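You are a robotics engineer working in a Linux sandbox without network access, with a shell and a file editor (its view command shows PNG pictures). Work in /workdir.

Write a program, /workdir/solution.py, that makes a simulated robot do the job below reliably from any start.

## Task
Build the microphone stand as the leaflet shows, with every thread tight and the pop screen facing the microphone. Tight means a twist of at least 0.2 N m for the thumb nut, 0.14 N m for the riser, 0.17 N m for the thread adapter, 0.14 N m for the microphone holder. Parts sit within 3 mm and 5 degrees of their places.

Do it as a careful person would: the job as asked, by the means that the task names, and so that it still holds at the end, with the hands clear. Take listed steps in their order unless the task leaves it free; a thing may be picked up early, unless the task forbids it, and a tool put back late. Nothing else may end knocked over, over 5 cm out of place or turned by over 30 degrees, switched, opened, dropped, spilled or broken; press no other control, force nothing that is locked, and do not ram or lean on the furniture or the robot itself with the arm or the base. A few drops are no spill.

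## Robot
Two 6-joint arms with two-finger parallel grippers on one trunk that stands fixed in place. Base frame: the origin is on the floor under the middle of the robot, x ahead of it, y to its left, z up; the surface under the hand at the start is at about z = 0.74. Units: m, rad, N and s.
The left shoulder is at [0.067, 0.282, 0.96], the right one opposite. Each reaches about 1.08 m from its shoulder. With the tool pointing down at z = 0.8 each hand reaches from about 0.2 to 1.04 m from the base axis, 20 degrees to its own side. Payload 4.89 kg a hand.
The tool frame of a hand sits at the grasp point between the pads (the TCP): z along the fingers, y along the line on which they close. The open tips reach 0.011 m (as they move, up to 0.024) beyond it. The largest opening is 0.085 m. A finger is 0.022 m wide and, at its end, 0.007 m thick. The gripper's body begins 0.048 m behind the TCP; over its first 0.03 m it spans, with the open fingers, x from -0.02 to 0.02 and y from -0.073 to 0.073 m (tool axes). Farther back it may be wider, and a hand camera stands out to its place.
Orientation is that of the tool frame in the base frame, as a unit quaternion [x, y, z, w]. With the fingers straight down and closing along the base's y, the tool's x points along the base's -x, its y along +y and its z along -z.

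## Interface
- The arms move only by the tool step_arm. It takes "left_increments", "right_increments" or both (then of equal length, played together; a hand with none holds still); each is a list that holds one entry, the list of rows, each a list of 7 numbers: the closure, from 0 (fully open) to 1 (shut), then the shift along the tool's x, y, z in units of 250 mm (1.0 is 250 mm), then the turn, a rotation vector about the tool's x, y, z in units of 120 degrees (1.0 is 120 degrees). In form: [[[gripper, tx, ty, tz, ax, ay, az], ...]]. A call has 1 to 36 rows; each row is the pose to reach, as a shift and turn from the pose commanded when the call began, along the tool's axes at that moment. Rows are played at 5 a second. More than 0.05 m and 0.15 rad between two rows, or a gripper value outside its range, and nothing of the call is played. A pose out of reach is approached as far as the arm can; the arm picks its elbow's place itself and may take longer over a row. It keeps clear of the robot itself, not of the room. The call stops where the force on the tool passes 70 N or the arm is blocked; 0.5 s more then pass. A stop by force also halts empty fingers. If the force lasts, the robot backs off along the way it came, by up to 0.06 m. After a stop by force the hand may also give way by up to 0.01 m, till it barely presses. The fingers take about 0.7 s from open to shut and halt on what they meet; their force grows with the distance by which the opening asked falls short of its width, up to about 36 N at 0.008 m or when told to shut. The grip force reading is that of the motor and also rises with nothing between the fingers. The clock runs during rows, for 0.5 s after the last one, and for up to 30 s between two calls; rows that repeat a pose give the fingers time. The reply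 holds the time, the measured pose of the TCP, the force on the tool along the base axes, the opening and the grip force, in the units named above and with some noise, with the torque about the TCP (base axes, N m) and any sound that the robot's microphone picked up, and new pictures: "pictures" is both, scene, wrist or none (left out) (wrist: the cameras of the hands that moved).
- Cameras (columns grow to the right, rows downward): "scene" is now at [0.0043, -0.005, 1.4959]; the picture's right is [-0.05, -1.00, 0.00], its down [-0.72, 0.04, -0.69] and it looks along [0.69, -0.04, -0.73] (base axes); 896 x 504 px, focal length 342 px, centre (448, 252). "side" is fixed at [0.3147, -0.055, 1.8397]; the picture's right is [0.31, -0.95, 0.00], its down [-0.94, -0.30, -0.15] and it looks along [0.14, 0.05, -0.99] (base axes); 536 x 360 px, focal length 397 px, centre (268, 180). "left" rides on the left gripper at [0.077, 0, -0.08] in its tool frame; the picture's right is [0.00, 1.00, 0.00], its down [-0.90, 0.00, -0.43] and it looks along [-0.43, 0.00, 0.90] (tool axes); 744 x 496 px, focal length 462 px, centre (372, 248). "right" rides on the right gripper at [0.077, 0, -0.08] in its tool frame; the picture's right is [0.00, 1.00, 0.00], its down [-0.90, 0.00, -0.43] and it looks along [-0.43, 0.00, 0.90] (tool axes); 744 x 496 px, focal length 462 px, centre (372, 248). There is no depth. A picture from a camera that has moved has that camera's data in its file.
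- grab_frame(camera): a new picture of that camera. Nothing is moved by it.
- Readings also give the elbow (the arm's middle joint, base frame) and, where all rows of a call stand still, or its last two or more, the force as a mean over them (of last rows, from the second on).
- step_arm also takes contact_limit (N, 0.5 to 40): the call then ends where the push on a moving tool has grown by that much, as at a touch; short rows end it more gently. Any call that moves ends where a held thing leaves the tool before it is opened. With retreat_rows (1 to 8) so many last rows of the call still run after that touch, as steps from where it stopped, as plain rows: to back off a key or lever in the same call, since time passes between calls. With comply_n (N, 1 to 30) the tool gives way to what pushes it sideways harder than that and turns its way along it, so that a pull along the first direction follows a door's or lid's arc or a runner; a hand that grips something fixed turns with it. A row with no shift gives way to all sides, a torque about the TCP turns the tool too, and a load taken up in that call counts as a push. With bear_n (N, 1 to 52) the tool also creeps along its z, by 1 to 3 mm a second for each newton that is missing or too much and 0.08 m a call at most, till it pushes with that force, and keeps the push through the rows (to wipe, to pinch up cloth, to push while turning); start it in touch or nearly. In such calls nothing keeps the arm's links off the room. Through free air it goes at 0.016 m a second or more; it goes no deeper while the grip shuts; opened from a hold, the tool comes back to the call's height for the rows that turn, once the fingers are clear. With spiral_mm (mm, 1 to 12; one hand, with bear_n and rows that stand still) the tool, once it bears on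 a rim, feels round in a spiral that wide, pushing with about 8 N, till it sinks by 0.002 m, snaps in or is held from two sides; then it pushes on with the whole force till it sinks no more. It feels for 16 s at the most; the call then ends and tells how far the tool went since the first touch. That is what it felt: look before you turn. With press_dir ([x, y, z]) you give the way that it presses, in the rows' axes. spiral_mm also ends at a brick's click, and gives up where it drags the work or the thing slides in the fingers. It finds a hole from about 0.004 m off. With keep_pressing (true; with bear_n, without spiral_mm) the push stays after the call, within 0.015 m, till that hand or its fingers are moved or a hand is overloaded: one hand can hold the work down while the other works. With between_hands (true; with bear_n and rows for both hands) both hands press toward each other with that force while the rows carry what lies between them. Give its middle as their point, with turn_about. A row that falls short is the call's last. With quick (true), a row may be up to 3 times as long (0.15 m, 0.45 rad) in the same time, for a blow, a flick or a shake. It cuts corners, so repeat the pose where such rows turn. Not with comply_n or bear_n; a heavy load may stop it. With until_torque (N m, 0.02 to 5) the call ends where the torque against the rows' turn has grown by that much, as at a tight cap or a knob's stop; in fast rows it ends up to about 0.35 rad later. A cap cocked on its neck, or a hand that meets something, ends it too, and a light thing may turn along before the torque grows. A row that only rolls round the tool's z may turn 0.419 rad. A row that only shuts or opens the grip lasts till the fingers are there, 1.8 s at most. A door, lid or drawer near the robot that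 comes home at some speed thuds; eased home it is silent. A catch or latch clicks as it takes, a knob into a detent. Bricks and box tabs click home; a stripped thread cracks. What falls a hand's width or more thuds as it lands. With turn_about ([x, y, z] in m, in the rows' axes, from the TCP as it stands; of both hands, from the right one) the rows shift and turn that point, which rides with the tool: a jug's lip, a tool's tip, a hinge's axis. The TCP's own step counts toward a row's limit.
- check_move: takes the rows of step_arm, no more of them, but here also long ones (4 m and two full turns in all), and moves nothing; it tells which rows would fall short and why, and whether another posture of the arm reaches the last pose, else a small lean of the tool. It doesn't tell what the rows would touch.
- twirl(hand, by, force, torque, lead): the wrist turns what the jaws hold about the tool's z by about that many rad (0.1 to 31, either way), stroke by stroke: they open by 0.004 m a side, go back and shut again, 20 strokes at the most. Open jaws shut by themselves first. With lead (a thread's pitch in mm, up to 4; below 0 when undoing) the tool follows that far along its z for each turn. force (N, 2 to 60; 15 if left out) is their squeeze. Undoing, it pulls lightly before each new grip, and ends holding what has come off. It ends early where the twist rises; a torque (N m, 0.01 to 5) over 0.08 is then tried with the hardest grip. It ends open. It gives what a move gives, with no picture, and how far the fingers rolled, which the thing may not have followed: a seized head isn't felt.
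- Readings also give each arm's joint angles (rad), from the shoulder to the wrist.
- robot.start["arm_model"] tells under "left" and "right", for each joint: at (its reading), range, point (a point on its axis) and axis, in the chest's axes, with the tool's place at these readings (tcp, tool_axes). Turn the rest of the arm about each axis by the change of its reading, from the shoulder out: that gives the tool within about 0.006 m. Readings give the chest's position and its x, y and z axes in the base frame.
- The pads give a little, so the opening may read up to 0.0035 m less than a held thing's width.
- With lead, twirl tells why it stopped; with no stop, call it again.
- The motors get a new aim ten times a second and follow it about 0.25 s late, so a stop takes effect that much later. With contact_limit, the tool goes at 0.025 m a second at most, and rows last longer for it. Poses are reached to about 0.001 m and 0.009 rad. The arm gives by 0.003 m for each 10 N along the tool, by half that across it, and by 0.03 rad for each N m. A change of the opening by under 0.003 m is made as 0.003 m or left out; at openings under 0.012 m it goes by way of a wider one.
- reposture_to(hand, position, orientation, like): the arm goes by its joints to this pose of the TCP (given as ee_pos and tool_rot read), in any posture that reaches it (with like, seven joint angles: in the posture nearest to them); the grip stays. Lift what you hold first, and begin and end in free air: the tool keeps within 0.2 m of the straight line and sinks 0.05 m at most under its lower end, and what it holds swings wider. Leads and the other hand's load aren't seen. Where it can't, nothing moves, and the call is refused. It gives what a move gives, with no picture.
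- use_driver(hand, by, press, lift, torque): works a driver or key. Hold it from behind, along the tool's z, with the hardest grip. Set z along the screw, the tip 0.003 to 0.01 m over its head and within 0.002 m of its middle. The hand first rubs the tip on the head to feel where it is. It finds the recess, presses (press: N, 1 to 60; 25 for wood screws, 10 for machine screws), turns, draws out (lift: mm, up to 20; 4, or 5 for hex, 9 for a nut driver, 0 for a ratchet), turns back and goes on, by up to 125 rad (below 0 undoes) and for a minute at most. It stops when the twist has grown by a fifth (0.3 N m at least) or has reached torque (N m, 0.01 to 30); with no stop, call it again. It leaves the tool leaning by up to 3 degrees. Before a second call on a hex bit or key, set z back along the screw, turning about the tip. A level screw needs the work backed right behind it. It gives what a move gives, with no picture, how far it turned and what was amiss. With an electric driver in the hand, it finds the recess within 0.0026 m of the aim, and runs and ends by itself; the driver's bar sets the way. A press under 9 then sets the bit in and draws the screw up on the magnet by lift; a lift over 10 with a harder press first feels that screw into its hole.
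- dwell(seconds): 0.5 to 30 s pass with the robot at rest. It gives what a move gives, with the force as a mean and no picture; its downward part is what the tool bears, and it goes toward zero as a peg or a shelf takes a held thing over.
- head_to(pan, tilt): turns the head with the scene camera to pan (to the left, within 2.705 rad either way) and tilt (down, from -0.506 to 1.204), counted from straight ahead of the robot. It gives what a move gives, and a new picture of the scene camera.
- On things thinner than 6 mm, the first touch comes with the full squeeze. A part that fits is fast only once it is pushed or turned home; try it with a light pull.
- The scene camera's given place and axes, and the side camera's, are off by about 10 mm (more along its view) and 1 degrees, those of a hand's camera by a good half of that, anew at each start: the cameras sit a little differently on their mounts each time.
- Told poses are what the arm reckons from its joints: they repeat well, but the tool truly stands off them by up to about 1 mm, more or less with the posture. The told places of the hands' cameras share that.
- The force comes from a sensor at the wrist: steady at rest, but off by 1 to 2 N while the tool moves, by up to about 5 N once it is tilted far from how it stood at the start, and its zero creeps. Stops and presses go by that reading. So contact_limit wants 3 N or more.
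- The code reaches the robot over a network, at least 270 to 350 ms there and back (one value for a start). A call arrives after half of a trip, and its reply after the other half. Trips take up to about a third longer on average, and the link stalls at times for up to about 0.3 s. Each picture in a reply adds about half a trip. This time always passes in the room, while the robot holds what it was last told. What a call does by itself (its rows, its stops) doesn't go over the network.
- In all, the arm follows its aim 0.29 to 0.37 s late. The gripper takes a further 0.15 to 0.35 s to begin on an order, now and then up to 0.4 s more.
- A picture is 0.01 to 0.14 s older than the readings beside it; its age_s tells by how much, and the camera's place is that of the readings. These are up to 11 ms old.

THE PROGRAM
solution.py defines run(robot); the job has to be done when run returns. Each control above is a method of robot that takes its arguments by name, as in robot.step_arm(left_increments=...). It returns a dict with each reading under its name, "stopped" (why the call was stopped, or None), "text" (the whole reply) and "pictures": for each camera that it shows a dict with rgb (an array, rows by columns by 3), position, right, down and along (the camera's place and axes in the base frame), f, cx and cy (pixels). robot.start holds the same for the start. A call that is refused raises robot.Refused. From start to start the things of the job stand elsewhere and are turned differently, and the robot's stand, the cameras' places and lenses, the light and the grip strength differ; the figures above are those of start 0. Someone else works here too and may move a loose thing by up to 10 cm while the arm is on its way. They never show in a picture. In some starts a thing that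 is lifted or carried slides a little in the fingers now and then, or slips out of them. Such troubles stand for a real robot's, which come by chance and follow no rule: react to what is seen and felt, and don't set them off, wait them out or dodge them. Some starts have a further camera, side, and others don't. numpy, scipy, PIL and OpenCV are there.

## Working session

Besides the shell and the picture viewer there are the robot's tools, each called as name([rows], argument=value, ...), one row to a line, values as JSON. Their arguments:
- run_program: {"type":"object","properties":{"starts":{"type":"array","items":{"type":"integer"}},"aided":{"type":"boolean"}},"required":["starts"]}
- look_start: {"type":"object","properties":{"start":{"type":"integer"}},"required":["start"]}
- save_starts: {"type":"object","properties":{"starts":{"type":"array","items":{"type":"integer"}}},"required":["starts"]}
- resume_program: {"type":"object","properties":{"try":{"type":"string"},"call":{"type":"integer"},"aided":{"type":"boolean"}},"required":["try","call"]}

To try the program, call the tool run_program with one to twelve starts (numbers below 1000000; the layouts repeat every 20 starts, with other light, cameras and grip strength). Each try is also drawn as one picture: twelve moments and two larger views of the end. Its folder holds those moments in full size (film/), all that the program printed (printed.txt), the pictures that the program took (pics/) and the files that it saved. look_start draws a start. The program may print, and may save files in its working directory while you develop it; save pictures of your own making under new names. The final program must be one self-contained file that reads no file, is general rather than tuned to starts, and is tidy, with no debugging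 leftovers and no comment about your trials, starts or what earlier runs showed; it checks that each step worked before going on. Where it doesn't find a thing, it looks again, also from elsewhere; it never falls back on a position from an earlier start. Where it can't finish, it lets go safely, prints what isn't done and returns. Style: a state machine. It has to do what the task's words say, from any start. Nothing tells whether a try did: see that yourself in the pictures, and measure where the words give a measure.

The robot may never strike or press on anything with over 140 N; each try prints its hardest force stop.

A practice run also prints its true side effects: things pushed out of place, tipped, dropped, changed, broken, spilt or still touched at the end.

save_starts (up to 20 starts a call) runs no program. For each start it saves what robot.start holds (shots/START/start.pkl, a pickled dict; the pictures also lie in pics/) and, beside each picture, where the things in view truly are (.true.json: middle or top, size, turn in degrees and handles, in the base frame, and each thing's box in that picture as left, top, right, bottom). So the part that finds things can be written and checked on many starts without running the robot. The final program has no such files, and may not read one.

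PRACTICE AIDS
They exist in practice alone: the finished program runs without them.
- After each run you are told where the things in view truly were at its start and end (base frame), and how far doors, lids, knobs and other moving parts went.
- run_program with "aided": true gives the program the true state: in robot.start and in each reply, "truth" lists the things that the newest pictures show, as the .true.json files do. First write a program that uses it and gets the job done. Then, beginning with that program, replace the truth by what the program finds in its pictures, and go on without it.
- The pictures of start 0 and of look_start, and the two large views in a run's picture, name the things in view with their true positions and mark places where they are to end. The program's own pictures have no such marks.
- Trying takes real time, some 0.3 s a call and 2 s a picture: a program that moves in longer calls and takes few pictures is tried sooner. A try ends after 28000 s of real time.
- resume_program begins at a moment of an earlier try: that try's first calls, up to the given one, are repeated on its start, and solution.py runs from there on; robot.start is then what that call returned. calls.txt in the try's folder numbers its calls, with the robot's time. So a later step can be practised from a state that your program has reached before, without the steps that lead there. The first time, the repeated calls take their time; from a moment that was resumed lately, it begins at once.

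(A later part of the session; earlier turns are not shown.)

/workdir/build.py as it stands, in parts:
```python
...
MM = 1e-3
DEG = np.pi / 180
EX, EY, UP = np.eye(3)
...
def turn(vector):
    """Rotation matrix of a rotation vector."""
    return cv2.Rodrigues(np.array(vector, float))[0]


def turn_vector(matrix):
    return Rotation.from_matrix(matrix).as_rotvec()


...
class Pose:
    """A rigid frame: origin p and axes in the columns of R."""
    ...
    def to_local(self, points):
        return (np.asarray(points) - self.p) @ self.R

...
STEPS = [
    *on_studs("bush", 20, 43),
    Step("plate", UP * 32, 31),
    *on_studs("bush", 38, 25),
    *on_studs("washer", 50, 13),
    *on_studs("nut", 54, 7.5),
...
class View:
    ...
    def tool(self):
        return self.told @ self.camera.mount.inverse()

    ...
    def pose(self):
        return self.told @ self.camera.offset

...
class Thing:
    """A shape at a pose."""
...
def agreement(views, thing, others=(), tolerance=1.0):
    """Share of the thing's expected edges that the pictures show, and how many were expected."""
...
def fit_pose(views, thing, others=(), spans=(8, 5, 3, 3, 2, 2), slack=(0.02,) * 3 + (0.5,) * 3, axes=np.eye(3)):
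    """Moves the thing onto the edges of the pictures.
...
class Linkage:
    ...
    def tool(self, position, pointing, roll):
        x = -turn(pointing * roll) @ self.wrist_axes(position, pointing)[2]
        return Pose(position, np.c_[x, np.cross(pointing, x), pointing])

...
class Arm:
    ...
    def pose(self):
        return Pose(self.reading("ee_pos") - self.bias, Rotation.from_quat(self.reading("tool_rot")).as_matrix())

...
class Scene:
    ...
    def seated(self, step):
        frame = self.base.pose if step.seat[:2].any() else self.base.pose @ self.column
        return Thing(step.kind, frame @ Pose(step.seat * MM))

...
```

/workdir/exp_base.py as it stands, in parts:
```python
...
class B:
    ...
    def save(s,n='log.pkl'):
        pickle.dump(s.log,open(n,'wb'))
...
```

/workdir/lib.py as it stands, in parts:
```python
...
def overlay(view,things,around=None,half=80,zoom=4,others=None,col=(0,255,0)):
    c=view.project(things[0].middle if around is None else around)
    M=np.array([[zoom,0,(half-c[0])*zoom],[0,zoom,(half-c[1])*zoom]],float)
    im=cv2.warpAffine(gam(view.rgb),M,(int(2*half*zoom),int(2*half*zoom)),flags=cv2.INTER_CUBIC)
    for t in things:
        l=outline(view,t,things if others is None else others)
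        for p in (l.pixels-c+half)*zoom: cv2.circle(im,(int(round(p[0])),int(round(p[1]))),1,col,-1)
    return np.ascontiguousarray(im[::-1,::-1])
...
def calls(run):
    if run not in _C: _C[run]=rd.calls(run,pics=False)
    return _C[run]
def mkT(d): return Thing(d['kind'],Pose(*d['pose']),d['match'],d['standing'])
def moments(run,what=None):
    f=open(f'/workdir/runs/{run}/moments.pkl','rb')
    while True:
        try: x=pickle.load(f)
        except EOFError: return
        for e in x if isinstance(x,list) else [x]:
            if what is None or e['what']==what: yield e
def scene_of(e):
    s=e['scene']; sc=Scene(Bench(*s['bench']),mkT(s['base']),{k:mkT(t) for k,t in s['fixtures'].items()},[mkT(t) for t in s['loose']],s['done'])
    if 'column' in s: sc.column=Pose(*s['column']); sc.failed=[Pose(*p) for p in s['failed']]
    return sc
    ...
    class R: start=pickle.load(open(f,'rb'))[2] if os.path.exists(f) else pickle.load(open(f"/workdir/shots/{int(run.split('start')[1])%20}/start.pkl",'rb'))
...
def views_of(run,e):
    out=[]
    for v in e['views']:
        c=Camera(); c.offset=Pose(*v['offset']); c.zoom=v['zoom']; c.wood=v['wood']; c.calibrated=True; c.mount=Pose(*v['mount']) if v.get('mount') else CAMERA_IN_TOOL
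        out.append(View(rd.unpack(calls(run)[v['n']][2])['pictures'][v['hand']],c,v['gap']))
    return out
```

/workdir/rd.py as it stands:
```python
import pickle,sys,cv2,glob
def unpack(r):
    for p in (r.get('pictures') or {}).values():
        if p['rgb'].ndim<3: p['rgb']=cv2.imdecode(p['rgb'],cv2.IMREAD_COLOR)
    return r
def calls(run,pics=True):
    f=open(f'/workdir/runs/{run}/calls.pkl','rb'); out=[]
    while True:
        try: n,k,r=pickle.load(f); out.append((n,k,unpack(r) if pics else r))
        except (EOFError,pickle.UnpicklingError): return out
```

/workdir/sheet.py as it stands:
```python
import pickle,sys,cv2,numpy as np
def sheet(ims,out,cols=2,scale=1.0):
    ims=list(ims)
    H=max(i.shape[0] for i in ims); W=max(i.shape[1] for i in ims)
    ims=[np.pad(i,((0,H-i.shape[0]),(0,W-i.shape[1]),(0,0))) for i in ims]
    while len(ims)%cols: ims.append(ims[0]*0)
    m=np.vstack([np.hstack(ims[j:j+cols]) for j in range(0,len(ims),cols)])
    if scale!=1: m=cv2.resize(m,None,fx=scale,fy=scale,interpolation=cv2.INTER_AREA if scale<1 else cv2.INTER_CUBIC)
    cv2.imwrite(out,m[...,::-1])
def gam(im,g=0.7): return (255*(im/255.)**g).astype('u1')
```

```bash
cd /workdir && cat src/b_parts.py && cat src/c_vision.py
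```

```text
# ------------------------------------------------------------------------------------------------
# The kit, drawn in millimetres
# ------------------------------------------------------------------------------------------------

STUD_ANGLES = np.array([-30, 90, 210]) * DEG
STUDS = [level(angle) * 54 for angle in STUD_ANGLES]
SOCKET = np.array([0, -60, 0])  # for the pop screen, on the base
BLOCK = np.array([85, 30, 9])  # for the pop screen, on its tray
TRAY_HEIGHT = 9 * MM
POST_HEIGHT = 16 * MM
BASE_HEIGHT = 20 * MM
ON_EDGE = turn(EX * np.pi / 2)


def at(x, y, z=0):
    return Pose(np.array([x, y, z]) * MM)


def rectangle(x0, x1, y0, y1):
    return np.array([(x1, y1), (x0, y1), (x0, y0), (x1, y0)])


def ring_shape(outer, inner, height, chamfer, lead):
    return Shape(Lathe([(inner + lead, 0), (outer - chamfer, 0), (outer, chamfer), (outer, height - chamfer),
                        (outer - chamfer, height), (inner + lead, height), (inner, height - lead), (inner, lead)]))


def base_fittings():
    studs = [Lathe([(0, 19), (3.9, 19), (3.9, 61.6), (2.7, 62.8), (0, 62.8)], at(*stud)) for stud in STUDS]
    return *studs, Prism(square(18.8, SOCKET[:2]), 19, 36, [square(7.9, SOCKET[:2])])


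def plate_shape():
    arm, hub = 12.1, 22.1
    root = np.arcsin(arm / hub)
    rim = []
    for angle, stud in zip(STUD_ANGLES, STUDS):
        rim.append(circle(arm, stud[:2], angle - np.pi / 2, angle + np.pi / 2, 16))
        rim.append(circle(hub, (0, 0), angle + root, angle + 120 * DEG - root, 8))
    boss = Lathe([(0, 5), (12.9, 5), (12.9, 19.2), (11.9, 20.2), (3.9, 20.2), (3.9, 26.9), (2.7, 28.1), (0, 28.1)])
    return Shape(Prism(np.concatenate(rim), 0, 6, [circle(4.5, stud[:2], count=20) for stud in STUDS]), boss)


def pop_screen_shape():
    rod = Lathe([(0, 17), (2.9, 17), (2.9, 59.5), (5.8, 59.5), (6.8, 60.5), (6.8, 94), (5.8, 95), (2.9, 95),
                 (2.9, 165), (0, 165)])
    disc = Lathe([(0, -1), (30.5, -1), (30.5, -3), (33, -3), (33.9, -2.1), (33.9, 2.1), (33, 3), (30.5, 3), (30.5, 1),
                  (0, 1)], Pose(UP * 198 * MM, ON_EDGE))
    return Shape(Prism(square(7.4), 0, 18), rod, disc, spacing=1.8 * MM)


def peg(x, y, radius, height):
    return Lathe([(0, 8), (radius, 8), (radius, 8.4 + height), (radius - 0.6, 9 + height), (0, 9 + height)], at(x, y))


def post(x, y):
    return Lathe([(0, 8), (8, 8), (8, 16), (3.4, 16), (3.4, 19.4), (2.8, 20), (0, 20)], at(x, y))


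def washer_tray_shape():
    pegs = [peg(x, y, 3.2, 6) for x in (-105, -50, 5) for y in (-95, -40, 90)]
    posts = [post(x, 25) for x in (-105, -50, 5)] + [post(*(level(a * DEG)[:2] * 54 + [70, 0])) for a in (0, 120, 240)]
    return Shape(Prism(rectangle(-135, 135, -130, 130), 0, 9), *pegs, *posts, spacing=2 * MM)


def tray_block():
    return Prism(square(18.3, BLOCK[:2]), 8, 26.2, [square(8, BLOCK[:2])])


def collar_tray_shape():
    pegs = [peg(-95, -70, 3.8, 7), peg(-95, 70, 3.8, 7), peg(-20, 70, 6.7, 6), post(-95, 0)]
    cup = Lathe([(12.8, 8), (18.8, 8), (18.8, 24), (17.8, 25), (12.8, 25)], at(-20, 0))
    return Shape(Prism(rectangle(-135, 135, -110, 110), 0, 9), *pegs, cup, tray_block(), spacing=2 * MM)


SHAPES = {
    "base": Shape(Lathe([(0, 2), (77.9, 2), (77.9, 16), (74, 19.9), (0, 19.9)]), *base_fittings(), spacing=2 * MM),
    "fittings": Shape(*base_fittings()),
    "block": Shape(tray_block()),
    "bush": ring_shape(11, 4.4, 12.1, 1.3, 1.3),
    "plate": plate_shape(),
    "washer": ring_shape(12, 4.4, 4, 0.5, 0.5),
    "nut": Shape(Lathe([(4.8, 0), (8.3, 0), (8.3, 4.6), (13.1, 4.6), (13.6, 5.1), (13.6, 14.5), (13.1, 15), (4.1, 15),
                        (4.1, 0.7)])),
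    "riser": Shape(Lathe([(4, 0), (11, 0), (11, 7), (11.3, 8), (11.3, 30), (11, 31), (11, 37.8), (4.6, 37.8),
                          (4.6, 50.6), (3.2, 52), (0, 52), (0, 12), (4, 12)])),
    "collar": ring_shape(14.9, 5.2, 5.2, 0.8, 1),
    "adapter": Shape(Lathe([(4.8, 0), (10.5, 0), (11.2, 0.7), (11.2, 17), (10.2, 18), (7.8, 18), (7.8, 23.8),
                            (6.5, 25.1), (0, 25.1), (0, 12), (4.8, 12)])),
    "holder": Shape(Lathe([(8, 0), (12.3, 0), (12.3, 8.3), (16, 14), (16, 36.8), (13.6, 36.8), (12.4, 35.6),
                           (12.4, 13.7), (0, 13.7), (0, 10), (8, 10)])),
    "microphone": Shape(Lathe([(0, 0), (11.8, 0), (11.8, 54), (17, 67.6), (17, 89.8), (13.6, 96.2), (0, 99)]),
                        spacing=2 * MM),
    "windscreen": Shape(Lathe([(17, 0), (23.8, 0), (24.8, 1), (24.8, 29.3), (20.7, 37), (12.6, 42.5), (0, 44), (0, 29),
                               (17, 29)]), spacing=2 * MM),
    "pop screen": pop_screen_shape(),
    "washer tray": washer_tray_shape(),
    "collar tray": collar_tray_shape(),
    "leaflet": Shape(Prism(rectangle(0, 297, -210, 210), -4, 0, frame=Pose(UP * 4 * MM, turn(-EY * 61 * DEG))),
                     Prism(rectangle(5, 150, -210, 210), 0, 4), spacing=5 * MM),
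}


@dataclass(frozen=True)
class Part:
    """How a kind of part looks and is handled, in millimetres."""

    tone: str
    width: float  # between the fingers
    band: tuple  # the heights between which it has that width
    tips: tuple  # heights of the finger tips for a grip from above, best first
    length: float = 0.0  # between its end faces, if it can be held by them
    reversible: bool = False
    torque: float = 0.0  # N m to which its thread is tightened
    pitch: float = 0.0
    squeeze: float = 8  # how far the opening asked falls short of its width
    symmetry: int = 24  # how many of its turns about the upright are tried; all are alike

    @property
    def flat(self):
        """Whether it is so thin that it falls flat by itself when it is let go aslant."""
        return self.band[1] < 5


PARTS = {
    "bush": Part("red", 22, (1.3, 10.8), (3, 5, 7), length=12.1, reversible=True, squeeze=3.5),
    "plate": Part("grey", 26, (7, 19), (8, 11, 14), symmetry=3),
    "washer": Part("grey", 24, (0.5, 3.5), (-1.5, 0.8), reversible=True),
    "nut": Part("brass", 27, (5, 14.5), (4, 6.5, 9), length=15, torque=0.3, pitch=1.25),
    "riser": Part("grey", 22.6, (8, 30), (14, 19, 24), length=52, torque=0.22, pitch=1.25),
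    "collar": Part("blue", 30, (0.8, 4.4), (-1.5, 0.8), reversible=True),
    "adapter": Part("brass", 22.4, (1, 17), (4, 7, 10), length=25.1, torque=0.26, pitch=1.59),
    "holder": Part("grey", 32, (14, 36.8), (15, 20, 26), torque=0.22, pitch=0.94),
    "microphone": Part("grey", 34, (67.6, 89.8), (66, 72, 78)),
    "windscreen": Part("blue", 50, (1, 29), (12, 16, 20), squeeze=5),
    "pop screen": Part("grey", 6.5, (164, 232), (210, 198), symmetry=2),
}
POP_FROM_THE_SIDE = (Part("grey", 13.6, (61, 94), (), symmetry=2), Part("grey", 5.8, (104, 150), (), symmetry=2))


@dataclass(frozen=True, eq=False)
class Step:
    """One part of the leaflet's steps, in millimetres."""

    kind: str
    seat: np.ndarray  # where its underside ends up, in the frame of the base
    entry: float  # how far above its seat it meets what it goes on


def on_studs(kind, height, entry):
    return [Step(kind, stud + UP * height, entry) for stud in STUDS]


STEPS = [
    *on_studs("bush", 20, 43),
    Step("plate", UP * 32, 31),
    *on_studs("bush", 38, 25),
    *on_studs("washer", 50, 13),
    *on_studs("nut", 54, 7.5),
    Step("riser", UP * 52, 4.9),
    Step("collar", UP * 90, 14),
    Step("adapter", UP * 95, 4.8),
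    Step("holder", UP * 113, 2.8),
    Step("microphone", UP * 127.3, 23),
    Step("windscreen", UP * 197, 29),
    Step("pop screen", SOCKET + UP * 20, 16),
]

# ------------------------------------------------------------------------------------------------
# Pictures and the fitting of shapes to them
# ------------------------------------------------------------------------------------------------

def ramp(value, low, high):
    return np.clip((value - low) / (high - low), 0, 1)


def chroma(rgb):
    """The logarithms of red over green and of blue over green."""
    logs = np.log(rgb + 6.0)
    return logs[..., ::2] - logs[..., 1:2]


class Camera:
    """How a hand camera truly sits and sees, relative to what it tells."""

    def __init__(self):
        self.mount = CAMERA_IN_TOOL  # its told place on the tool
        self.offset, self.zoom = Pose(), 1.0
        self.wood = None
        self.calibrated = False

    def find_mount(self, views, positions):
        """Finds where on the tool the camera is told to sit, from the tool's positions read with the views."""
        rows = np.concatenate([np.c_[EX, EY, view.told.R] for view in views])
        misses = np.ravel([view.tool.p for view in views]) - np.ravel(positions)
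        self.mount = self.mount @ Pose(np.linalg.lstsq(rows, misses, rcond=None)[0][2:])

    def balance(self, rgb):
        """Notes how the camera shows the bench's wood, from a picture that is mostly bench."""
        pixels = cv2.blur(rgb, (5, 5))[::4, ::4].reshape(-1, 3).astype(np.float32)
        tints = chroma(pixels)
        warm = tints[:, 0] - tints[:, 1] > 0.5
        self.wood = np.median(pixels[warm & (pixels[:, 1] >= np.percentile(pixels[warm, 1], 30))], 0)


class View:
    """One picture of a hand camera, with the hand itself masked out."""

    def __init__(self, picture, camera, gap):
        axes = np.array([picture["right"], picture["down"], picture["along"]]).T
        self.told = Pose(picture["position"], Rotation.from_matrix(axes).as_matrix())
        self.camera, self.gap = camera, gap
        self.told_focal = picture["f"]
        self.centre = np.array([picture["cx"], picture["cy"]]) - 0.5
        self.rgb = picture["rgb"]
        self.smooth = cv2.GaussianBlur(np.sqrt(self.rgb.astype(np.float32)) * 16, (0, 0), 0.7)
        self.mask_hand()

    def mask_hand(self):
        self.blind = np.zeros(self.rgb.shape[:2], np.uint8)
        for corners in box_corners(gripper_boxes(self.gap)[:8]):
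            fill(self.blind, self.project(self.tool.to_world(corners)), convex=True)
        margin = 5 if self.camera.calibrated else 71
        self.blind = cv2.dilate(self.blind, np.ones((margin, margin), np.uint8))

    @property
    def tool(self):
        return self.told @ self.camera.mount.inverse()

    @property
    def pose(self):
        return self.told @ self.camera.offset

    @property
    def focal(self):
        return self.told_focal * self.camera.zoom

    @cached_property
    def tones(self):
        """For each pixel, how much it looks like each material, from 0 to 1."""
        rgb = cv2.GaussianBlur(self.rgb.astype(np.float32), (0, 0), 0.9)
        red, blue = np.moveaxis(chroma(rgb) - chroma(self.camera.wood), -1, 0)
        light = rgb[..., 0] / self.camera.wood[0]
        glare = ramp(light, 1.0, 1.15) * ramp(-red, 0.06, 0.11) * ramp(-blue, -0.15, -0.05)
        dark = ramp(-light, -0.38, -0.27)
        tones = {"red": ramp(red, 0.28, 0.48), "blue": ramp(blue - red, 0.9, 1.2),
                 "brass": np.maximum(ramp(-blue, 0.15, 0.28), glare)}
        tones["grey"] = np.maximum(ramp(blue - red, 0.08, 0.22), 0.35 * dark) * (1 - np.maximum(tones["blue"], glare))
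        tones["any"] = np.max([dark, *tones.values()], 0)
        tones["floor"] = ramp(light, 0.36, 0.6) * (1 - tones["any"])
        tones["tray"] = ramp(red, 0.02, 0.08) * (1 - tones["any"])
        tones["bench"] = ramp(light, 0.55, 0.7) * (1 - tones["any"])
        return tones

    def project(self, points):
        local = self.pose.to_local(points)
        return local[..., :2] / np.maximum(local[..., 2:], MM) * self.focal + self.centre

    def rays(self, pixels):
        flat = (np.asarray(pixels) - self.centre) / self.focal
        return unit(np.concatenate([flat, np.ones_like(flat[..., :1])], -1)) @ self.pose.R.T

    def on_level(self, pixels, height):
        rays, eye = self.rays(pixels), self.pose.p
        return eye + rays * (height - eye[2]) / np.minimum(rays[..., 2:], -1e-3)

    def shows(self, pixels, border=4):
        rows, columns = self.blind.shape
        inside = (pixels >= border).all(-1) & (pixels < [columns - border, rows - border]).all(-1)
        return inside & (self.read(self.blind, pixels) == 0)

    @staticmethod
    def read(image, pixels):
        column = np.clip(np.round(pixels[..., 0]), 0, image.shape[1] - 1).astype(int)
        row = np.clip(np.round(pixels[..., 1]), 0, image.shape[0] - 1).astype(int)
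        return image[row, column]


@dataclass(eq=False)
class Thing:
    """A shape at a pose."""

    kind: str
    pose: Pose
    match: float = 0.0  # the share of its edges that the pictures showed
    standing: bool = False  # whether it rests flat on a level support

    @property
    def shape(self):
        return SHAPES[self.kind]

    @property
    def middle(self):
        return self.pose.to_world(self.shape.middle)

    @property
    def skin(self):
        return self.pose.to_world(self.shape.skin)

    def turn_up(self):
        """Counts the upper end as the top, where a part's ends are alike."""
        if PARTS[self.kind].reversible and self.pose.z[2] < 0:
            self.pose = self.pose.turned(turn(self.pose.R[:, 0] * np.pi), self.middle)

    def silhouette(self, view, size, corner=(0, 0), scale=1.0):
        """The pixels that the thing covers, in a window of the scaled picture."""
        image = np.zeros(size, np.uint8)
        for solid in self.shape.solids:
            solid.paint(image, lambda points: view.project(self.pose.to_world(points)) * scale - corner)
        return image


@dataclass
class Outline:
    """The edge points of a thing that one view should show."""

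    points: np.ndarray
    pixels: np.ndarray
    normals: np.ndarray
    weights: np.ndarray


def outline(view, thing, others=()):
    eye = view.pose.p
    points, tangents, weights = thing.shape.edges(thing.pose.to_local(eye))
    points, tangents = thing.pose.to_world(points), tangents @ thing.pose.R.T
    pixels = view.project(points)
    along = view.project(points + tangents * MM) - pixels
    keep = np.flatnonzero(view.shows(pixels) & (view.pose.to_local(points)[:, 2] > 0.03))
    for body in [thing] + [other for other in others if other is not thing]:
        keep = keep[~body.shape.hides(body.pose.to_local(points[keep]), body.pose.to_local(eye))]
    full = view.focal * MM / norm(points[keep] - eye)
    weights = weights[keep] * np.minimum(norm(along[keep]) / full, 1)
    along = unit(along[keep])
    return Outline(points[keep], pixels[keep], np.c_[along[:, 1], -along[:, 0]], weights)


def find_edges(view, line, span):
    """Signed distance to the likeliest edge across each outline point, and how clear that edge is."""
    steps = np.arange(-span - 1.5, span + 1.51, 0.5)
    across = line.pixels[:, None] + line.normals[:, None] * steps[:, None]
    tangents = line.normals[:, None, ::-1] * [-1, 1]
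    bands = [cv2.remap(view.smooth, (across + tangents * k).astype(np.float32), None, cv2.INTER_LINEAR,
                       borderMode=cv2.BORDER_REPLICATE) for k in (-1.5, 0, 1.5)]
    colours = np.mean(bands, 0)
    slope = colours[:, 2:] - colours[:, :-2]
    hue = slope - slope.mean(-1, keepdims=True)
    strength = np.sqrt((slope ** 2).mean(-1) + 3 * (hue ** 2).mean(-1))
    before, middle, after = strength[:, :-2], strength[:, 1:-1], strength[:, 2:]
    score = np.sqrt(middle) * (middle >= before) * (middle > after) * np.exp(-0.7 * (steps[2:-2] / span) ** 2)
    rows, best = np.arange(len(score)), score.argmax(1)
    a, b, c = before[rows, best], middle[rows, best], after[rows, best]
    offset = steps[2:-2][best] + 0.25 * np.clip((a - c) / np.minimum(a - 2 * b + c, -1e-6), -1, 1)
    return offset, np.clip((b - 2.5) / 6, 0, 1) * (score[rows, best] > 0)


def edge_equations(view, thing, others, span):
    """Edge points with their pixel gradients, misfits and robust weights."""
    line = outline(view, thing, others)
    if not len(line.points):
        return np.zeros((0, 3)), np.zeros((0, 3)), np.zeros(0), np.zeros(0)
    offset, clarity = find_edges(view, line, span)
    camera = view.pose
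    local = camera.to_local(line.points)
    depthwise = -np.einsum("ij,ij->i", line.normals, local[:, :2]) / local[:, 2]
    gradient = (np.c_[line.normals, depthwise] * view.focal / local[:, 2:]) @ camera.R.T
    weight = line.weights * clarity / (1 + (offset / (0.3 * span)) ** 2)
    return line.points, gradient, offset, weight


def agreement(views, thing, others=(), tolerance=1.0):
    """Share of the thing's expected edges that the pictures show, and how many were expected."""
    hits = total = 0.0
    for view in views:
        line = outline(view, thing, others)
        if len(line.points):
            offset, clarity = find_edges(view, line, 2.0)
            hits += (line.weights * clarity * np.exp(-0.5 * (offset / tolerance) ** 2)).sum()
            total += line.weights.sum()
    return hits / max(total, 1e-9), total


def tone_share(view, thing, others=()):
    """Share of a part's unhidden surface that the picture shows in its tone."""
    points = thing.skin[view.shows(view.project(thing.skin))]
    for other in others:
        if other is not thing:
            points = points[~other.shape.hides(other.pose.to_local(points), other.pose.to_local(view.pose.p))]
    return (view.read(view.tones[PARTS[thing.kind].tone], view.project(points)) > 0.3).sum() / max(len(points), 1)


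def fit_pose(views, thing, others=(), spans=(8, 5, 3, 3, 2, 2), slack=(0.02,) * 3 + (0.5,) * 3, axes=np.eye(3)):
    """Moves the thing onto the edges of the pictures.

    slack says how far it may be expected to be from where it is: three shifts of its middle and three
    turns, along the given axes.
    """
    stiffness = np.diag(3.0 / np.array(slack) ** 2)
    moved = np.zeros(6)
    for span in spans:
        normal, right = stiffness.copy(), -stiffness @ moved
        middle = thing.middle
        for view in views:
            points, gradient, offset, weight = edge_equations(view, thing, others, span)
            rows = np.c_[gradient @ axes, np.cross(points - middle, gradient) @ axes]
            normal += rows.T @ (rows * weight[:, None])
            right += rows.T @ (offset * weight)
        step = np.linalg.solve(normal, right)
        moved += step
        thing.pose = thing.pose.turned(turn(axes @ step[3:]), middle).shifted(axes @ step[:3])
    return thing
```

```bash
cd /workdir && cat > t53.py <<'E'
from lib import *
run='035_start121'
es=[e for e in moments(run,'sight_seated') if e['scene']['done']==19]
for e in es:
    sc=scene_of(e); vs=views_of(run,e); seat=sc.seated(STEPS[19]).pose
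    print('n',e['n'],[v['n'] for v in e['views']])
    for v in vs[-1:]:
        print('  eye',seat.to_local(v.pose.p)*1e3, 'age',rd.unpack(calls(run)[e['views'][-1]['n']][2])['t'])
        res=[]
        for x in np.arange(-3,3.1,.75):
          for y in np.arange(-3,3.1,1.5):
            t=Thing('pop screen',seat@Pose(UP*9*MM)@Pose(R=turn(np.array([x,y,0])*DEG))@Pose(-UP*9*MM))
            fit_pose([v],t,sc.things,(5,3,2,2),(0.0005,0.0005,0.0003,0.01,0.01,0.05))
            res.append((agreement([v],t,sc.things),turn_vector(seat.R.T@t.pose.R)/DEG,seat.to_local(t.pose.p)*1e3))
        res.sort(key=lambda r:-r[0][0])
        for r in res[:3]: print('   ',np.round(r[0],2),r[1],r[2])
E
OMP_NUM_THREADS=1 python3 t53.py
```

```text
n 362 [362]
  eye [ 79.29  -3.14 364.89] age 2145.7
    [  0.63 238.49] [-1.23 -2.87  0.12] [ 0.63 -0.2  -0.08]
    [  0.61 229.49] [-1.17 -1.4   0.14] [-0.26 -0.11  0.  ]
    [  0.52 227.33] [ 0.93 -3.15 -0.84] [0.87 0.31 0.02]
n 375 [375]
  eye [  3.9   79.02 364.91] age 2194.3
    [  0.74 248.06] [ 2.61 -0.05  0.24] [0.29 0.74 0.1 ]
    [  0.7  249.68] [ 2.47 -0.05 -0.14] [ 0.31 -0.16 -0.14]
    [  0.31 241.51] [ 1.23 -0.01 -0.14] [ 0.23 -0.42 -0.01]
n 376 [375, 376]
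  eye [ 78.93   5.51 394.44] age 2204.8
    [  0.69 226.55] [ 2.31 -0.02  0.56] [ 0.   -0.14 -0.01]
    [  0.65 228.12] [ 2.47 -0.15  0.14] [ 0.16 -0.03 -0.04]
    [  0.62 233.22] [ 2.55 -1.46  0.39] [ 0.66  0.07 -0.09]
n 377 [376, 377]
  eye [-24.43  75.03 395.28] age 2219.4
    [  0.76 267.47] [2.32 0.   0.01] [ 0.23 -0.4  -0.12]
    [  0.76 267.06] [2.43 0.01 0.  ] [0.19 0.14 0.06]
    [  0.41 264.98] [ 2.73  1.37 -0.34] [-0.91  0.07 -0.06]
```

```bash
cd /workdir && cat src/a_geometry.py | sed -n 1,140p; cat src/b_tool.py
```

```text
"""Builds the microphone stand of the leaflet with a two-armed robot.

The hand cameras are calibrated on the stand base, and every part is found by fitting its shape to the
pictures. Each step of the leaflet runs through the states search, pick, mount, (tighten) and verify.
A part that lies badly is first dragged clear or set down upright; one that slips is looked for again.
Lengths are in metres, except in the part drawings and gripper outlines, which are in millimetres.
"""
from collections import Counter
from dataclasses import dataclass, field, replace
from enum import Enum, auto
from functools import cached_property, lru_cache
from itertools import islice, product, takewhile

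import cv2
import numpy as np
from scipy.spatial import KDTree
from scipy.spatial.transform import Rotation

# ------------------------------------------------------------------------------------------------
# Geometry
# ------------------------------------------------------------------------------------------------

MM = 1e-3
DEG = np.pi / 180
EX, EY, UP = np.eye(3)
TOOL_DOWN = np.diag([-1.0, 1.0, -1.0])


def norm(v):
    return np.sqrt(np.einsum("...i,...i", v, v))


def unit(v):
    return v / np.maximum(norm(v), 1e-12)[..., None]


def angle_between(a, b):
    return np.arctan2(norm(np.cross(a, b)), np.dot(a, b))


def heading(v):
    return np.arctan2(v[1], v[0])


def level(azimuth):
    return np.array([np.cos(azimuth), np.sin(azimuth), 0.0])


def turn(vector):
    """Rotation matrix of a rotation vector."""
    return cv2.Rodrigues(np.array(vector, float))[0]


def turn_vector(matrix):
    return Rotation.from_matrix(matrix).as_rotvec()


def swing(a, b):
    """The smallest rotation that takes direction a to direction b."""
    axis = np.cross(a, b)
    if norm(axis) < 1e-9:
        axis = np.cross(a, EX if abs(a[0]) < 0.9 else EY)
    return turn(unit(axis) * angle_between(a, b))


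class Pose:
    """A rigid frame: origin p and axes in the columns of R."""

    def __init__(self, p=(0, 0, 0), R=np.eye(3)):
        self.p, self.R = np.array(p, float), np.array(R, float)

    def __matmul__(self, other):
        return Pose(self.R @ other.p + self.p, self.R @ other.R)

    @property
    def z(self):
        return self.R[:, 2]

    @property
    def tilt(self):
        return angle_between(self.z, UP)

    def inverse(self):
        return Pose(-self.R.T @ self.p, self.R.T)

    def to_world(self, points):
        return np.asarray(points) @ self.R.T + self.p

    def to_local(self, points):
        return (np.asarray(points) - self.p) @ self.R

    def shifted(self, offset):
        return Pose(self.p + offset, self.R)

    def turned(self, rotation, about):
        return Pose(rotation @ (self.p - about) + about, rotation @ self.R)


def angle_from(a, b):
    """The angle by which one pose is turned from another."""
    return norm(turn_vector(a.R.T @ b.R))


def circle(radius, centre=(0, 0), start=0.0, stop=2 * np.pi, count=24):
    angles = np.linspace(start, stop, count, endpoint=stop - start < 2 * np.pi)
    return np.c_[np.cos(angles), np.sin(angles)] * radius + centre


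def square(side, centre=(0, 0)):
    return np.array([(1, 1), (-1, 1), (-1, -1), (1, -1)]) * side / 2 + centre


# ------------------------------------------------------------------------------------------------
# Shapes: solids with the edges that a camera sees of them
# ------------------------------------------------------------------------------------------------

def fill(image, pixels, convex=False):
    corners = np.round(np.clip(pixels, -4000, 4000) * 8).astype(np.int32)
    cv2.fillPoly(image, [cv2.convexHull(corners) if convex else corners], 1, shift=3)


class Stencil:
    """Tells which points of a plane lie inside an outline with holes."""

    CELL = 0.1 * MM

    def __init__(self, outline, holes=()):
        self.low = outline.min(0) - 3 * self.CELL
        width, height = ((outline.max(0) - self.low) / self.CELL).astype(int) + 4
        image = np.zeros((height, width), np.uint8)
        for value, loop in [(1, outline)] + [(0, hole) for hole in holes]:
            cv2.fillPoly(image, [np.round((loop - self.low) / self.CELL).astype(np.int32)], value)
        self.image = cv2.erode(image, np.ones((5, 5), np.uint8)) > 0

    def inside(self, a, b):
        column = np.clip(((a - self.low[0]) / self.CELL + 0.5).astype(int), 0, self.image.shape[1] - 1)
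        row = np.clip(((b - self.low[1]) / self.CELL + 0.5).astype(int), 0, self.image.shape[0] - 1)
        return self.image[row, column]




# ------------------------------------------------------------------------------------------------
# The gripper's outline
# ------------------------------------------------------------------------------------------------

FULL_OPENING = 85.2 * MM
CAMERA_IN_TOOL = Pose([0.077, 0, -0.08], turn(-EY * 25.46 * DEG) @ turn(UP * 90 * DEG))


def tip_reach(gap):
    """How far the finger tips reach beyond the TCP at this opening."""
    return np.sqrt((57.5 * MM) ** 2 - (gap / 2 - 5.7 * MM) ** 2) - 33 * MM


def gripper_boxes(gap):
    """Low and high corners, in the tool frame, of boxes that enclose the hand; the pads come first."""
    half, tip = gap / 2 / MM, tip_reach(gap) / MM
    finger = [((-6.5, half, tip - 10), (6.5, half + 7.5, tip)),
              ((-11, half, tip - 38), (11, half + 7.5, tip - 1.5)),
              ((-9, half + 5, tip - 40), (9, half + 17, tip - 11)),
              ((-21, half, tip - 62), (21, half + 34, tip - 36))]
    boxes = []
    for low, high in finger:
        boxes += [(low, high), ((low[0], -high[1], low[2]), (high[0], -low[1], high[2]))]
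    span = 66 + half / 4
    boxes += [((-12, -half - 47, -60), (12, half + 47, -38)), ((-24, -span, -100), (24, span, -46)),
              ((-58, -43, -150), (45, 43, -78)), ((40, -26, -128), (108, 26, -66))]
    return np.array(boxes) * MM


def box_corners(boxes):
    return np.stack([boxes[:, picks, (0, 1, 2)] for picks in product((0, 1), repeat=3)], 1)


def box_distances(boxes, points):
    """For each box, the signed distance to the nearest of the points."""
    along = np.ascontiguousarray(points.T)
    excess = np.maximum(boxes[:, 0, :, None] - along, along - boxes[:, 1, :, None])
    outside = np.sqrt((np.maximum(excess, 0) ** 2).sum(1))
    return (outside + np.minimum(excess.max(1), 0)).min(1, initial=np.inf)


def segment_distance(a, b, points):
    share = np.clip((points - a) @ (b - a) / ((b - a) @ (b - a)), 0, 1)
    return norm(points - a - share[:, None] * (b - a)).min(initial=np.inf)


def pads_shape():
    """The ends of the open fingers, in the tool frame."""
    tip, half = tip_reach(FULL_OPENING) / MM, FULL_OPENING / 2 / MM
    face = np.concatenate([[(11, tip - 13)], circle(4.85, (6.15, tip - 4.85), 0, np.pi / 2, 5),
                           circle(4.85, (-6.15, tip - 4.85), np.pi / 2, np.pi, 5), [(-11, tip - 13)]])
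    shape = Shape(*[Prism(face, *sorted(side * np.array([half + 0.1, half + 6.6])), frame=Pose(R=ON_EDGE))
                    for side in (-1, 1)], spacing=MM)
    shape.creases = shape.creases[shape.creases[:, 0, 2] > (tip - 11) * MM]
    return shape


SHAPES["pads"] = pads_shape()
```

```bash
cd /workdir && grep -n "TROUBLE" runs/035_start*/log.txt | grep -v "no clear way for the arm" | cut -c1-160; n=$(grep -n "MOUNT . 2:bush" runs/035_start114/log.txt | head -1 | cut -d: -f1); sed -n "1,150p" runs/035_start114/log.txt | cut -c1-200
```

```text
runs/035_start1030/log.txt:37:!! #44 TROUBLE in pick: the bush isn't where it was seen
runs/035_start1030/log.txt:48:!! #57 TROUBLE in mount: the bush has slipped out of the fingers
runs/035_start1030/log.txt:183:!! #175 TROUBLE in mount: the nut has slipped out of the fingers
runs/035_start1030/log.txt:224:!! #223 TROUBLE in set_down: the nut has slipped out of the fingers
runs/035_start1073/log.txt:104:!! #100 TROUBLE in mount: the washer has slipped out of the fingers
runs/035_start1073/log.txt:158:!! #154 TROUBLE in mount: the washer has slipped out of the fingers
runs/035_start1073/log.txt:235:!! #235 TROUBLE in mount: the nut has slipped out of the fingers
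runs/035_start1073/log.txt:313:!! #338 TROUBLE in mount: the riser has slipped out of the fingers
runs/035_start1073/log.txt:325:!! #352 TROUBLE in mount: the riser has slipped out of the fingers
runs/035_start114/log.txt:30:!! #39 TROUBLE in mount: the bush has slipped out of the fingers
runs/035_start114/log.txt:41:!! #45 TROUBLE in verify: the bush isn't on its place
runs/035_start114/log.txt:92:!! #99 TROUBLE in mount: the plate didn't go onto its place
runs/035_start114/log.txt:101:!! #104 TROUBLE in mount: the plate didn't go onto its place
runs/035_start114/log.txt:110:!! #109 TROUBLE in mount: the plate didn't go onto its place
runs/035_start114/log.txt:140:!! #140 TROUBLE in mount: the bush has slipped out of the fingers
runs/035_start114/log.txt:175:!! #178 TROUBLE in mount: the bush has slipped out of the fingers
runs/035_start114/log.txt:437:!! #441 TROUBLE in pick: the fingers met something on their way to the pop screen
runs/035_start116/log.txt:65:!! #70 TROUBLE in pick: the fingers didn't close on the bush
runs/035_start116/log.txt:173:!! #162 TROUBLE in pick: the nut has slipped out of the fingers
runs/035_start116/log.txt:312:!! #300 TROUBLE in pick: the windscreen isn't where it was seen
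runs/035_start121/log.txt:381:!! #381 TROUBLE in pick: the pop screen isn't where it was seen
runs/035_start121/log.txt:405:!! #416 TROUBLE in pick: the fingers didn't close on the pop screen
runs/035_start414/log.txt:211:!! #203 TROUBLE in pick: the riser isn't where it was seen
#0 t0 SET_UP l  
   calibrate (array([522.1, -35.1, 740.1]), -82.8, 0.92) [-1.6 -1.6 -4. ]
   calibrate (array([521.8, -35.8, 739.9]), -82.9, 0.91) [ 3.5 12.1  4. ]
#16 t78 SEARCH r 0:bush 
   base True  [0.1 0.1 0. ] 0.04 m 0.82
   survey 0.51,-0.28 3 new ris:90@0.407,-0.188/71 col:S0@0.420,-0.281/78 ada:S0@0.390,-0.383/79 hol:S0@0.531,-0.199/75 mic:S0@0.499,-0.317/59 win:S0@0.579,-0.366/84 pop:0@0.600,-0.250/79 | gone  | mis
#19 t95 SEARCH r 0:bush 
   base True  [0.5 0.6 0.3] 0.05 m 0.91
   survey 0.51,0.23 3 new bus:S0@0.417,0.387/87 bus:S0@0.520,0.190/85 bus:S0@0.465,0.190/85 bus:S0@0.425,0.131/83 bus:S0@0.465,0.135/83 bus:S0@0.417,0.336/80 pla:7@0.617,0.210/87 was:S0@0.410,0.255/77
#23 t136 PICK l 0:bush 
   plan bus:S0@0.465,0.135/83 cost 0.1 lean 0 roll 0.0 open 31 tip 3.0 
   loose True [0.1 0.3 0. ] 0.0 m 0.9 of 0.83 tone 0.98
   grip 18.5 21.3 12.3 [0.5 0.4 0.5] [ 0.  -1.1 -0.3]
   feel False [0.2 0.5 0.2] [-0.2 -0.8 -1.2] gap 21
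#29 t179 MOUNT l 0:bush 
   base True  [-0.3  0.  -0.4] -0.06 m 0.85
   load [-0.1 -0.1 -0.1] tilt [-0. -0. -0.] m 0.9  at [ 0.2 -0.1 27.7] 
   feel False [-0.1 -0.3  0.1] [ 0.  -0.9 -0.9] gap 21
   feel False [-0.1  0.3  0. ] [ 0.2 -0.7  0.2] gap 21
#33 t193 VERIFY l 0:bush 
   base True  [-0.1  0.   0. ] 0.05 m 0.84
   seated [-0.3  0.1  0.5] m 0.9 tone 0.97 col [0. 0.]
#34 t195 PICK l 1:bush 
   plan bus:S0@0.520,0.190/85 cost 0.1 lean 0 roll -0.0 open 31 tip 3.0 
   loose True [0.2 0.5 0. ] 0.0 m 0.88 of 0.85 tone 0.98
   grip 18.5 21.6 15.2 [ 0.2 -0.6  0. ] [ 0.1 -1.2  0.2]
   feel False [-0.3 -0.7 -0.1] [-1.   0.  -1.2] gap 22
#38 t211 MOUNT l 1:bush 
   note #39 stopped in row 33 (left hand): the held thing left the tool; the commanded pose is now the measured one
!! #39 TROUBLE in mount: the bush has slipped out of the fingers
#39 t218 RECOVER l 1:bush try 2
#40 t220 VERIFY l 1:bush try 2
   base True  [ 0.3 -0.2  0.3] -0.09 m 0.88
   seated None m 0.03 tone 0.05 col [0. 0.]
   base True  [-0.1  0.2 -0.1] 0.13 m 0.8
   seated None m 0.05 tone 0.2 col [0. 0.]
   base True  [ 0.1 -0.2 -0.3] -0.08 m 0.81
   seated None m 0.03 tone 0.0 col [0. 0.]
   base True  [0.2 0.3 0.2] -0.02 m 0.82
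   seated None m 0.03 tone 0.14 col [0. 0.]
!! #45 TROUBLE in verify: the bush isn't on its place
#45 t247 RECOVER l 1:bush try 3
#46 t251 SEARCH l 1:bush try 3
   base True  [-0.3 -0.3 -0.1] 0.07 m 0.86
   survey 0.52,-0.03 3 new bus:52@0.574,-0.024/87 pop:0@0.600,-0.250/90 | gone pop:0@0.600,-0.250/79 | missing {}
#53 t288 PICK r 1:bush try 4
   plan bus:52@0.574,-0.024/87 cost 0.5 lean 52 roll -1.0 open 36 tip 3.0 -> 0.67,-0.00 tilt 0
   loose True [-0.1 -0.8  0.4] 0.96 m 0.84 of 0.87 tone 0.95
   feel False [0.3 0.9 0.1] [-1.1  1.5 -1. ] gap 20
#59 t308 SET_DOWN r 1:bush try 4
   load [-0.1  0.   0.4] tilt [-0. -0. -0.] m 0.48  at [-0.   0.  28.6] 
   feel False [-0.2 -0.1  0.5] [-0.3  0.1  1. ] gap 20
   feel True [0.7 0.6 2.4] [0.  0.4 1.2] gap 20
#64 t324 SEARCH r 1:bush try 4
   base True  [-0.6 -0.9  0.1] -0.01 m 0.86
   survey 0.67,-0.00 3 new bus:S0@0.673,-0.004/85 pla:6@0.617,0.210/81 nut:18@0.495,-0.274/76 | gone pla:7@0.617,0.210/87 nut:S0@0.483,0.303/84 bus:S0@0.674,-0.004/90 | missing {}
#70 t366 PICK l 1:bush try 5
   plan bus:S0@0.465,0.190/85 cost 0.1 lean 0 roll -0.1 open 31 tip 3.0 
   loose True [0.3 0.3 0. ] 0.0 m 0.87 of 0.85 tone 0.97
   grip 18.5 21.6 15.1 [ 0.1  0.1 -0.3] [-0.3 -0.6 -0.2]
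   feel False [-0.1  0.1 -0.3] [-0.5 -1.8 -0.9] gap 22
#76 t384 MOUNT l 1:bush try 5
   base True  [ 0.8  1.1 -0.1] -0.09 m 0.9
   load [ 0.  -0.1 -0. ] tilt [ 0. -0.  0.] m 0.83  at [ 0.1 -0.1 26.9] 
   feel False [-0.7  0.2 -0.3] [ 0.2 -0.1 -0.8] gap 22
   feel False [ 0.1 -0.2  0. ] [ 0.1 -0.1 -0.1] gap 22
#80 t400 VERIFY l 1:bush try 5
   base True  [-0.  -0.2  0.1] 0.1 m 0.88
   seated [ 0.2 -0.4 -0. ] m 0.86 tone 0.97 col [0. 0.]
#81 t403 PICK l 2:bush 
   plan bus:S0@0.425,0.131/83 cost 0.0 lean 0 roll -0.0 open 31 tip 3.0 
   loose True [0.1 0.3 0. ] 0.0 m 0.89 of 0.83 tone 0.98
   feel False [ 0.1  0.3 -0.3] [-0.5  0.  -1.7] gap 20
#85 t421 MOUNT l 2:bush 
   base True  [-0.1  0.3 -0. ] -0.06 m 0.92
   load [0.  0.3 0.1] tilt [ 0.  0. -0.] m 0.69  at [-0.3  0.3 27.8] 
   feel False [-0.6  0.  -0. ] [-1.  -0.6 -0.2] gap 20
   feel False [0.8 0.3 0.4] [-1.5 -0.8  0.6] gap 22
#89 t433 VERIFY l 2:bush 
   base True  [0.1 0.1 0.1] 0.03 m 0.9
   seated [0.1 0.3 0.7] m 0.88 tone 0.93 col [0. 0.]
#90 t436 PICK l 3:plate 
   plan pla:6@0.617,0.210/81 cost 0.1 lean 6 roll 1.0 open 40 tip 8.0 
   loose True [ 0.4  0.7 -0.8] 0.78 m 0.89 of 0.81 tone 0.98
   grip 18.0 26.0 40.3 [0.2 0.5 0.2] [-0.3 -0.8  0.4]
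   feel False [-0.4  0.1 -0. ] [-0.1  0.5 -2. ] gap 26
#96 t453 MOUNT l 3:plate 
   base True  [-0.3 -0.1  0.1] -0.02 m 0.92
   load [0. 0. 0.] tilt [0. 0. 0.] m 0.0 SAME at [-0.5  0.  32.2] 
   feel False [ 0.3 -0.   0.8] [ 0.2 -0.9 -1.3] gap 26
   feel True [ 0.3 -0.  31.6] [-0.3 -0.5  0.3] gap 26
!! #99 TROUBLE in mount: the plate didn't go onto its place
#99 t464 RECOVER l 3:plate try 2
   feel False [-0.4  0.2  0.1] [ 0.1 -1.4 -1.4] gap 26
   grip 18.0 25.7 39.8 [-0.4  0.2  0. ] [ 0.1 -1.4 -1.7]
#101 t469 MOUNT l 3:plate try 2
   base True  [ 0.  -0.3 -0.1] -0.07 m 0.93
   load [0. 0. 0.] tilt [0. 0. 0.] m 0.0 SAME at [-0.5  0.  32.2] 
   feel False [-0.1 -0.5 -0.2] [-0.3 -0.6 -0.6] gap 26
   feel True [-0.  -0.7 31.4] [ 0.  -0.2 -0.2] gap 26
!! #104 TROUBLE in mount: the plate didn't go onto its place
#104 t476 RECOVER l 3:plate try 3
   feel False [-0.4  1.1 -0.1] [-0.2 -0.6 -2.1] gap 26
   grip 18.0 25.7 38.9 [-0.4  1.  -0.2] [ 0.3 -0.9 -2.3]
#106 t481 MOUNT l 3:plate try 3
   base True  [ 0.1  0.1 -0.1] -0.01 m 0.92
   load [0. 0. 0.] tilt [0. 0. 0.] m 0.0 SAME at [-0.5  0.  32.2] 
   feel False [-0.2  0.1 -0.1] [ 0.2 -0.4 -1.5] gap 26
   feel True [-0.   0.2 31.4] [ 0.3 -0.8 -0.6] gap 26
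!! #109 TROUBLE in mount: the plate didn't go onto its place
#109 t489 RECOVER l 3:plate try 4
   feel False [-0.5 -0.1 -0.6] [-0.2  0.  -2.1] gap 26
   grip 18.0 25.7 39.7 [-0.5 -0.1 -0.7] [-0.4 -0.4 -2.1]
#111 t494 SET_DOWN l 3:plate try 4
   load [0. 0. 0.] tilt [0. 0. 0.] m 0.0 SAME at [-0.5  0.  32.2] 
   feel False [ 0.2  0.3 -0.3] [ 0.2 -0.9 -2.3] gap 26
   feel True [0.3 0.2 6.9] [-0.6  0.  -0.1] gap 26
#116 t512 SEARCH l 3:plate try 4
   base True  [-0.   0.3 -0.2] 0.11 m 0.91
   survey 0.38,0.02 3 new pla:S0@0.382,0.025/85 nut:1@0.482,0.303/94 | gone nut:18@0.495,-0.274/76 pla:0@0.382,0.025/90 | missing {}
#121 t530 PICK l 3:plate try 5
   plan pla:S0@0.382,0.025/85 cost 0.0 lean 0 roll -0.0 open 35 tip 8.0 
   loose True [0.1 0.3 0. ] 0.0 m 0.77 of 0.85 tone 0.95
   grip 18.0 26.0 40.2 [ 0.  -0.1  0.4] [-0.2  1.1  0.3]
   feel False [-0.3  0.2  0.5] [ 0.4 -0.8 -1.4] gap 26
#127 t556 MOUNT l 3:plate try 5
   base True  [ 0.1  0.  -0.1] 0.03 m 0.94
   load [ 0. -0. -0.] tilt [ 0.  -0.  -0.2] m 0.85  at [ 0.  -0.  32.4] 
   feel False [ 0.6  0.4 -0.5] [-0.4 -0.3 -1.5] gap 26
   feel False [-0.5 -0.2 -0.2] [ 0.  -0.7 -0.8] gap 26
#131 t568 VERIFY l 3:plate try 5
   base True  [-0.  -0.3  0.3] 0.01 m 0.93
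   seated [-0.3 -0.1 -0.3] m 0.8 tone 1.0 col [0. 0.]
#133 t578 PICK r 4:bush 
   plan bus:S0@0.673,-0.004/85 cost 0.1 lean 0 roll -0.1 open 31 tip 3.0 
   loose True [ 0.3  0.7 -0. ] 0.0 m 0.84 of 0.85 tone 0.89
   feel False [0.2 0.1 0.1] [-0.3  0.2 -0.1] gap 20
#139 t596 MOUNT r 4:bush 
   note #140 stopped in row 8 (right hand): the held thing left the tool; the commanded pose is now the measured one
!! #140 TROUBLE in mount: the bush has slipped out of the fingers
#140 t599 RECOVER r 4:bush try 2
#142 t604 SEARCH r 4:bush try 2
   base True  [-0.7 -0.7 -0.2] -0.07 m 0.86
   survey 0.58,-0.05 3 new bus:S0@0.637,-0.019/85 pop:0@0.600,-0.251/87 | gone pop:0@0.600,-0.250/90 bus:S0@0.575,-0.050/90 | missing {}
#148 t644 PICK l 4:bush try 3
   plan bus:S0@0.417,0.336/80 cost 0.2 lean 0 roll -1.1 open 31 tip 3.0 
   loose True [ 0.2  0.  -0. ] 0.0 m 0.9 of 0.8 tone 0.98
   feel False [ 0.1 -0.1  0.5] [ 0.7 -0.4 -1. ] gap 20
#154 t660 MOUNT l 4:bush try 3
   base True  [0.6 1.  0.1] 0.02 m 0.89
```

```bash
cd /workdir && cat > t54.py <<'E'
from lib import *
run='035_start114'
ims=[]
for e in moments(run):
    if e['what'] in('sight_load','sight_loose') and 90<=e['n']<=130 and e['thing']['kind']=='plate':
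        v=views_of(run,e)[0]; t=mkT(e['thing'])
        if e['what']=='sight_load': t=Thing(t.kind,v.tool@t.pose)
        ims.append(overlay(v,[t],half=240,zoom=1)); print(e['n'],e['what'])
import PIL.Image as I
ims=ims[:2]+ims[4:5]+ims[-1:]
I.fromarray(np.concatenate([np.concatenate(ims[:2],1),np.concatenate(ims[2:4],1)],0)).save('v.png')
E
OMP_NUM_THREADS=1 python3 t54.py
```

```text
93 sight_loose
97 sight_load
102 sight_load
107 sight_load
112 sight_load
124 sight_loose
128 sight_load
```

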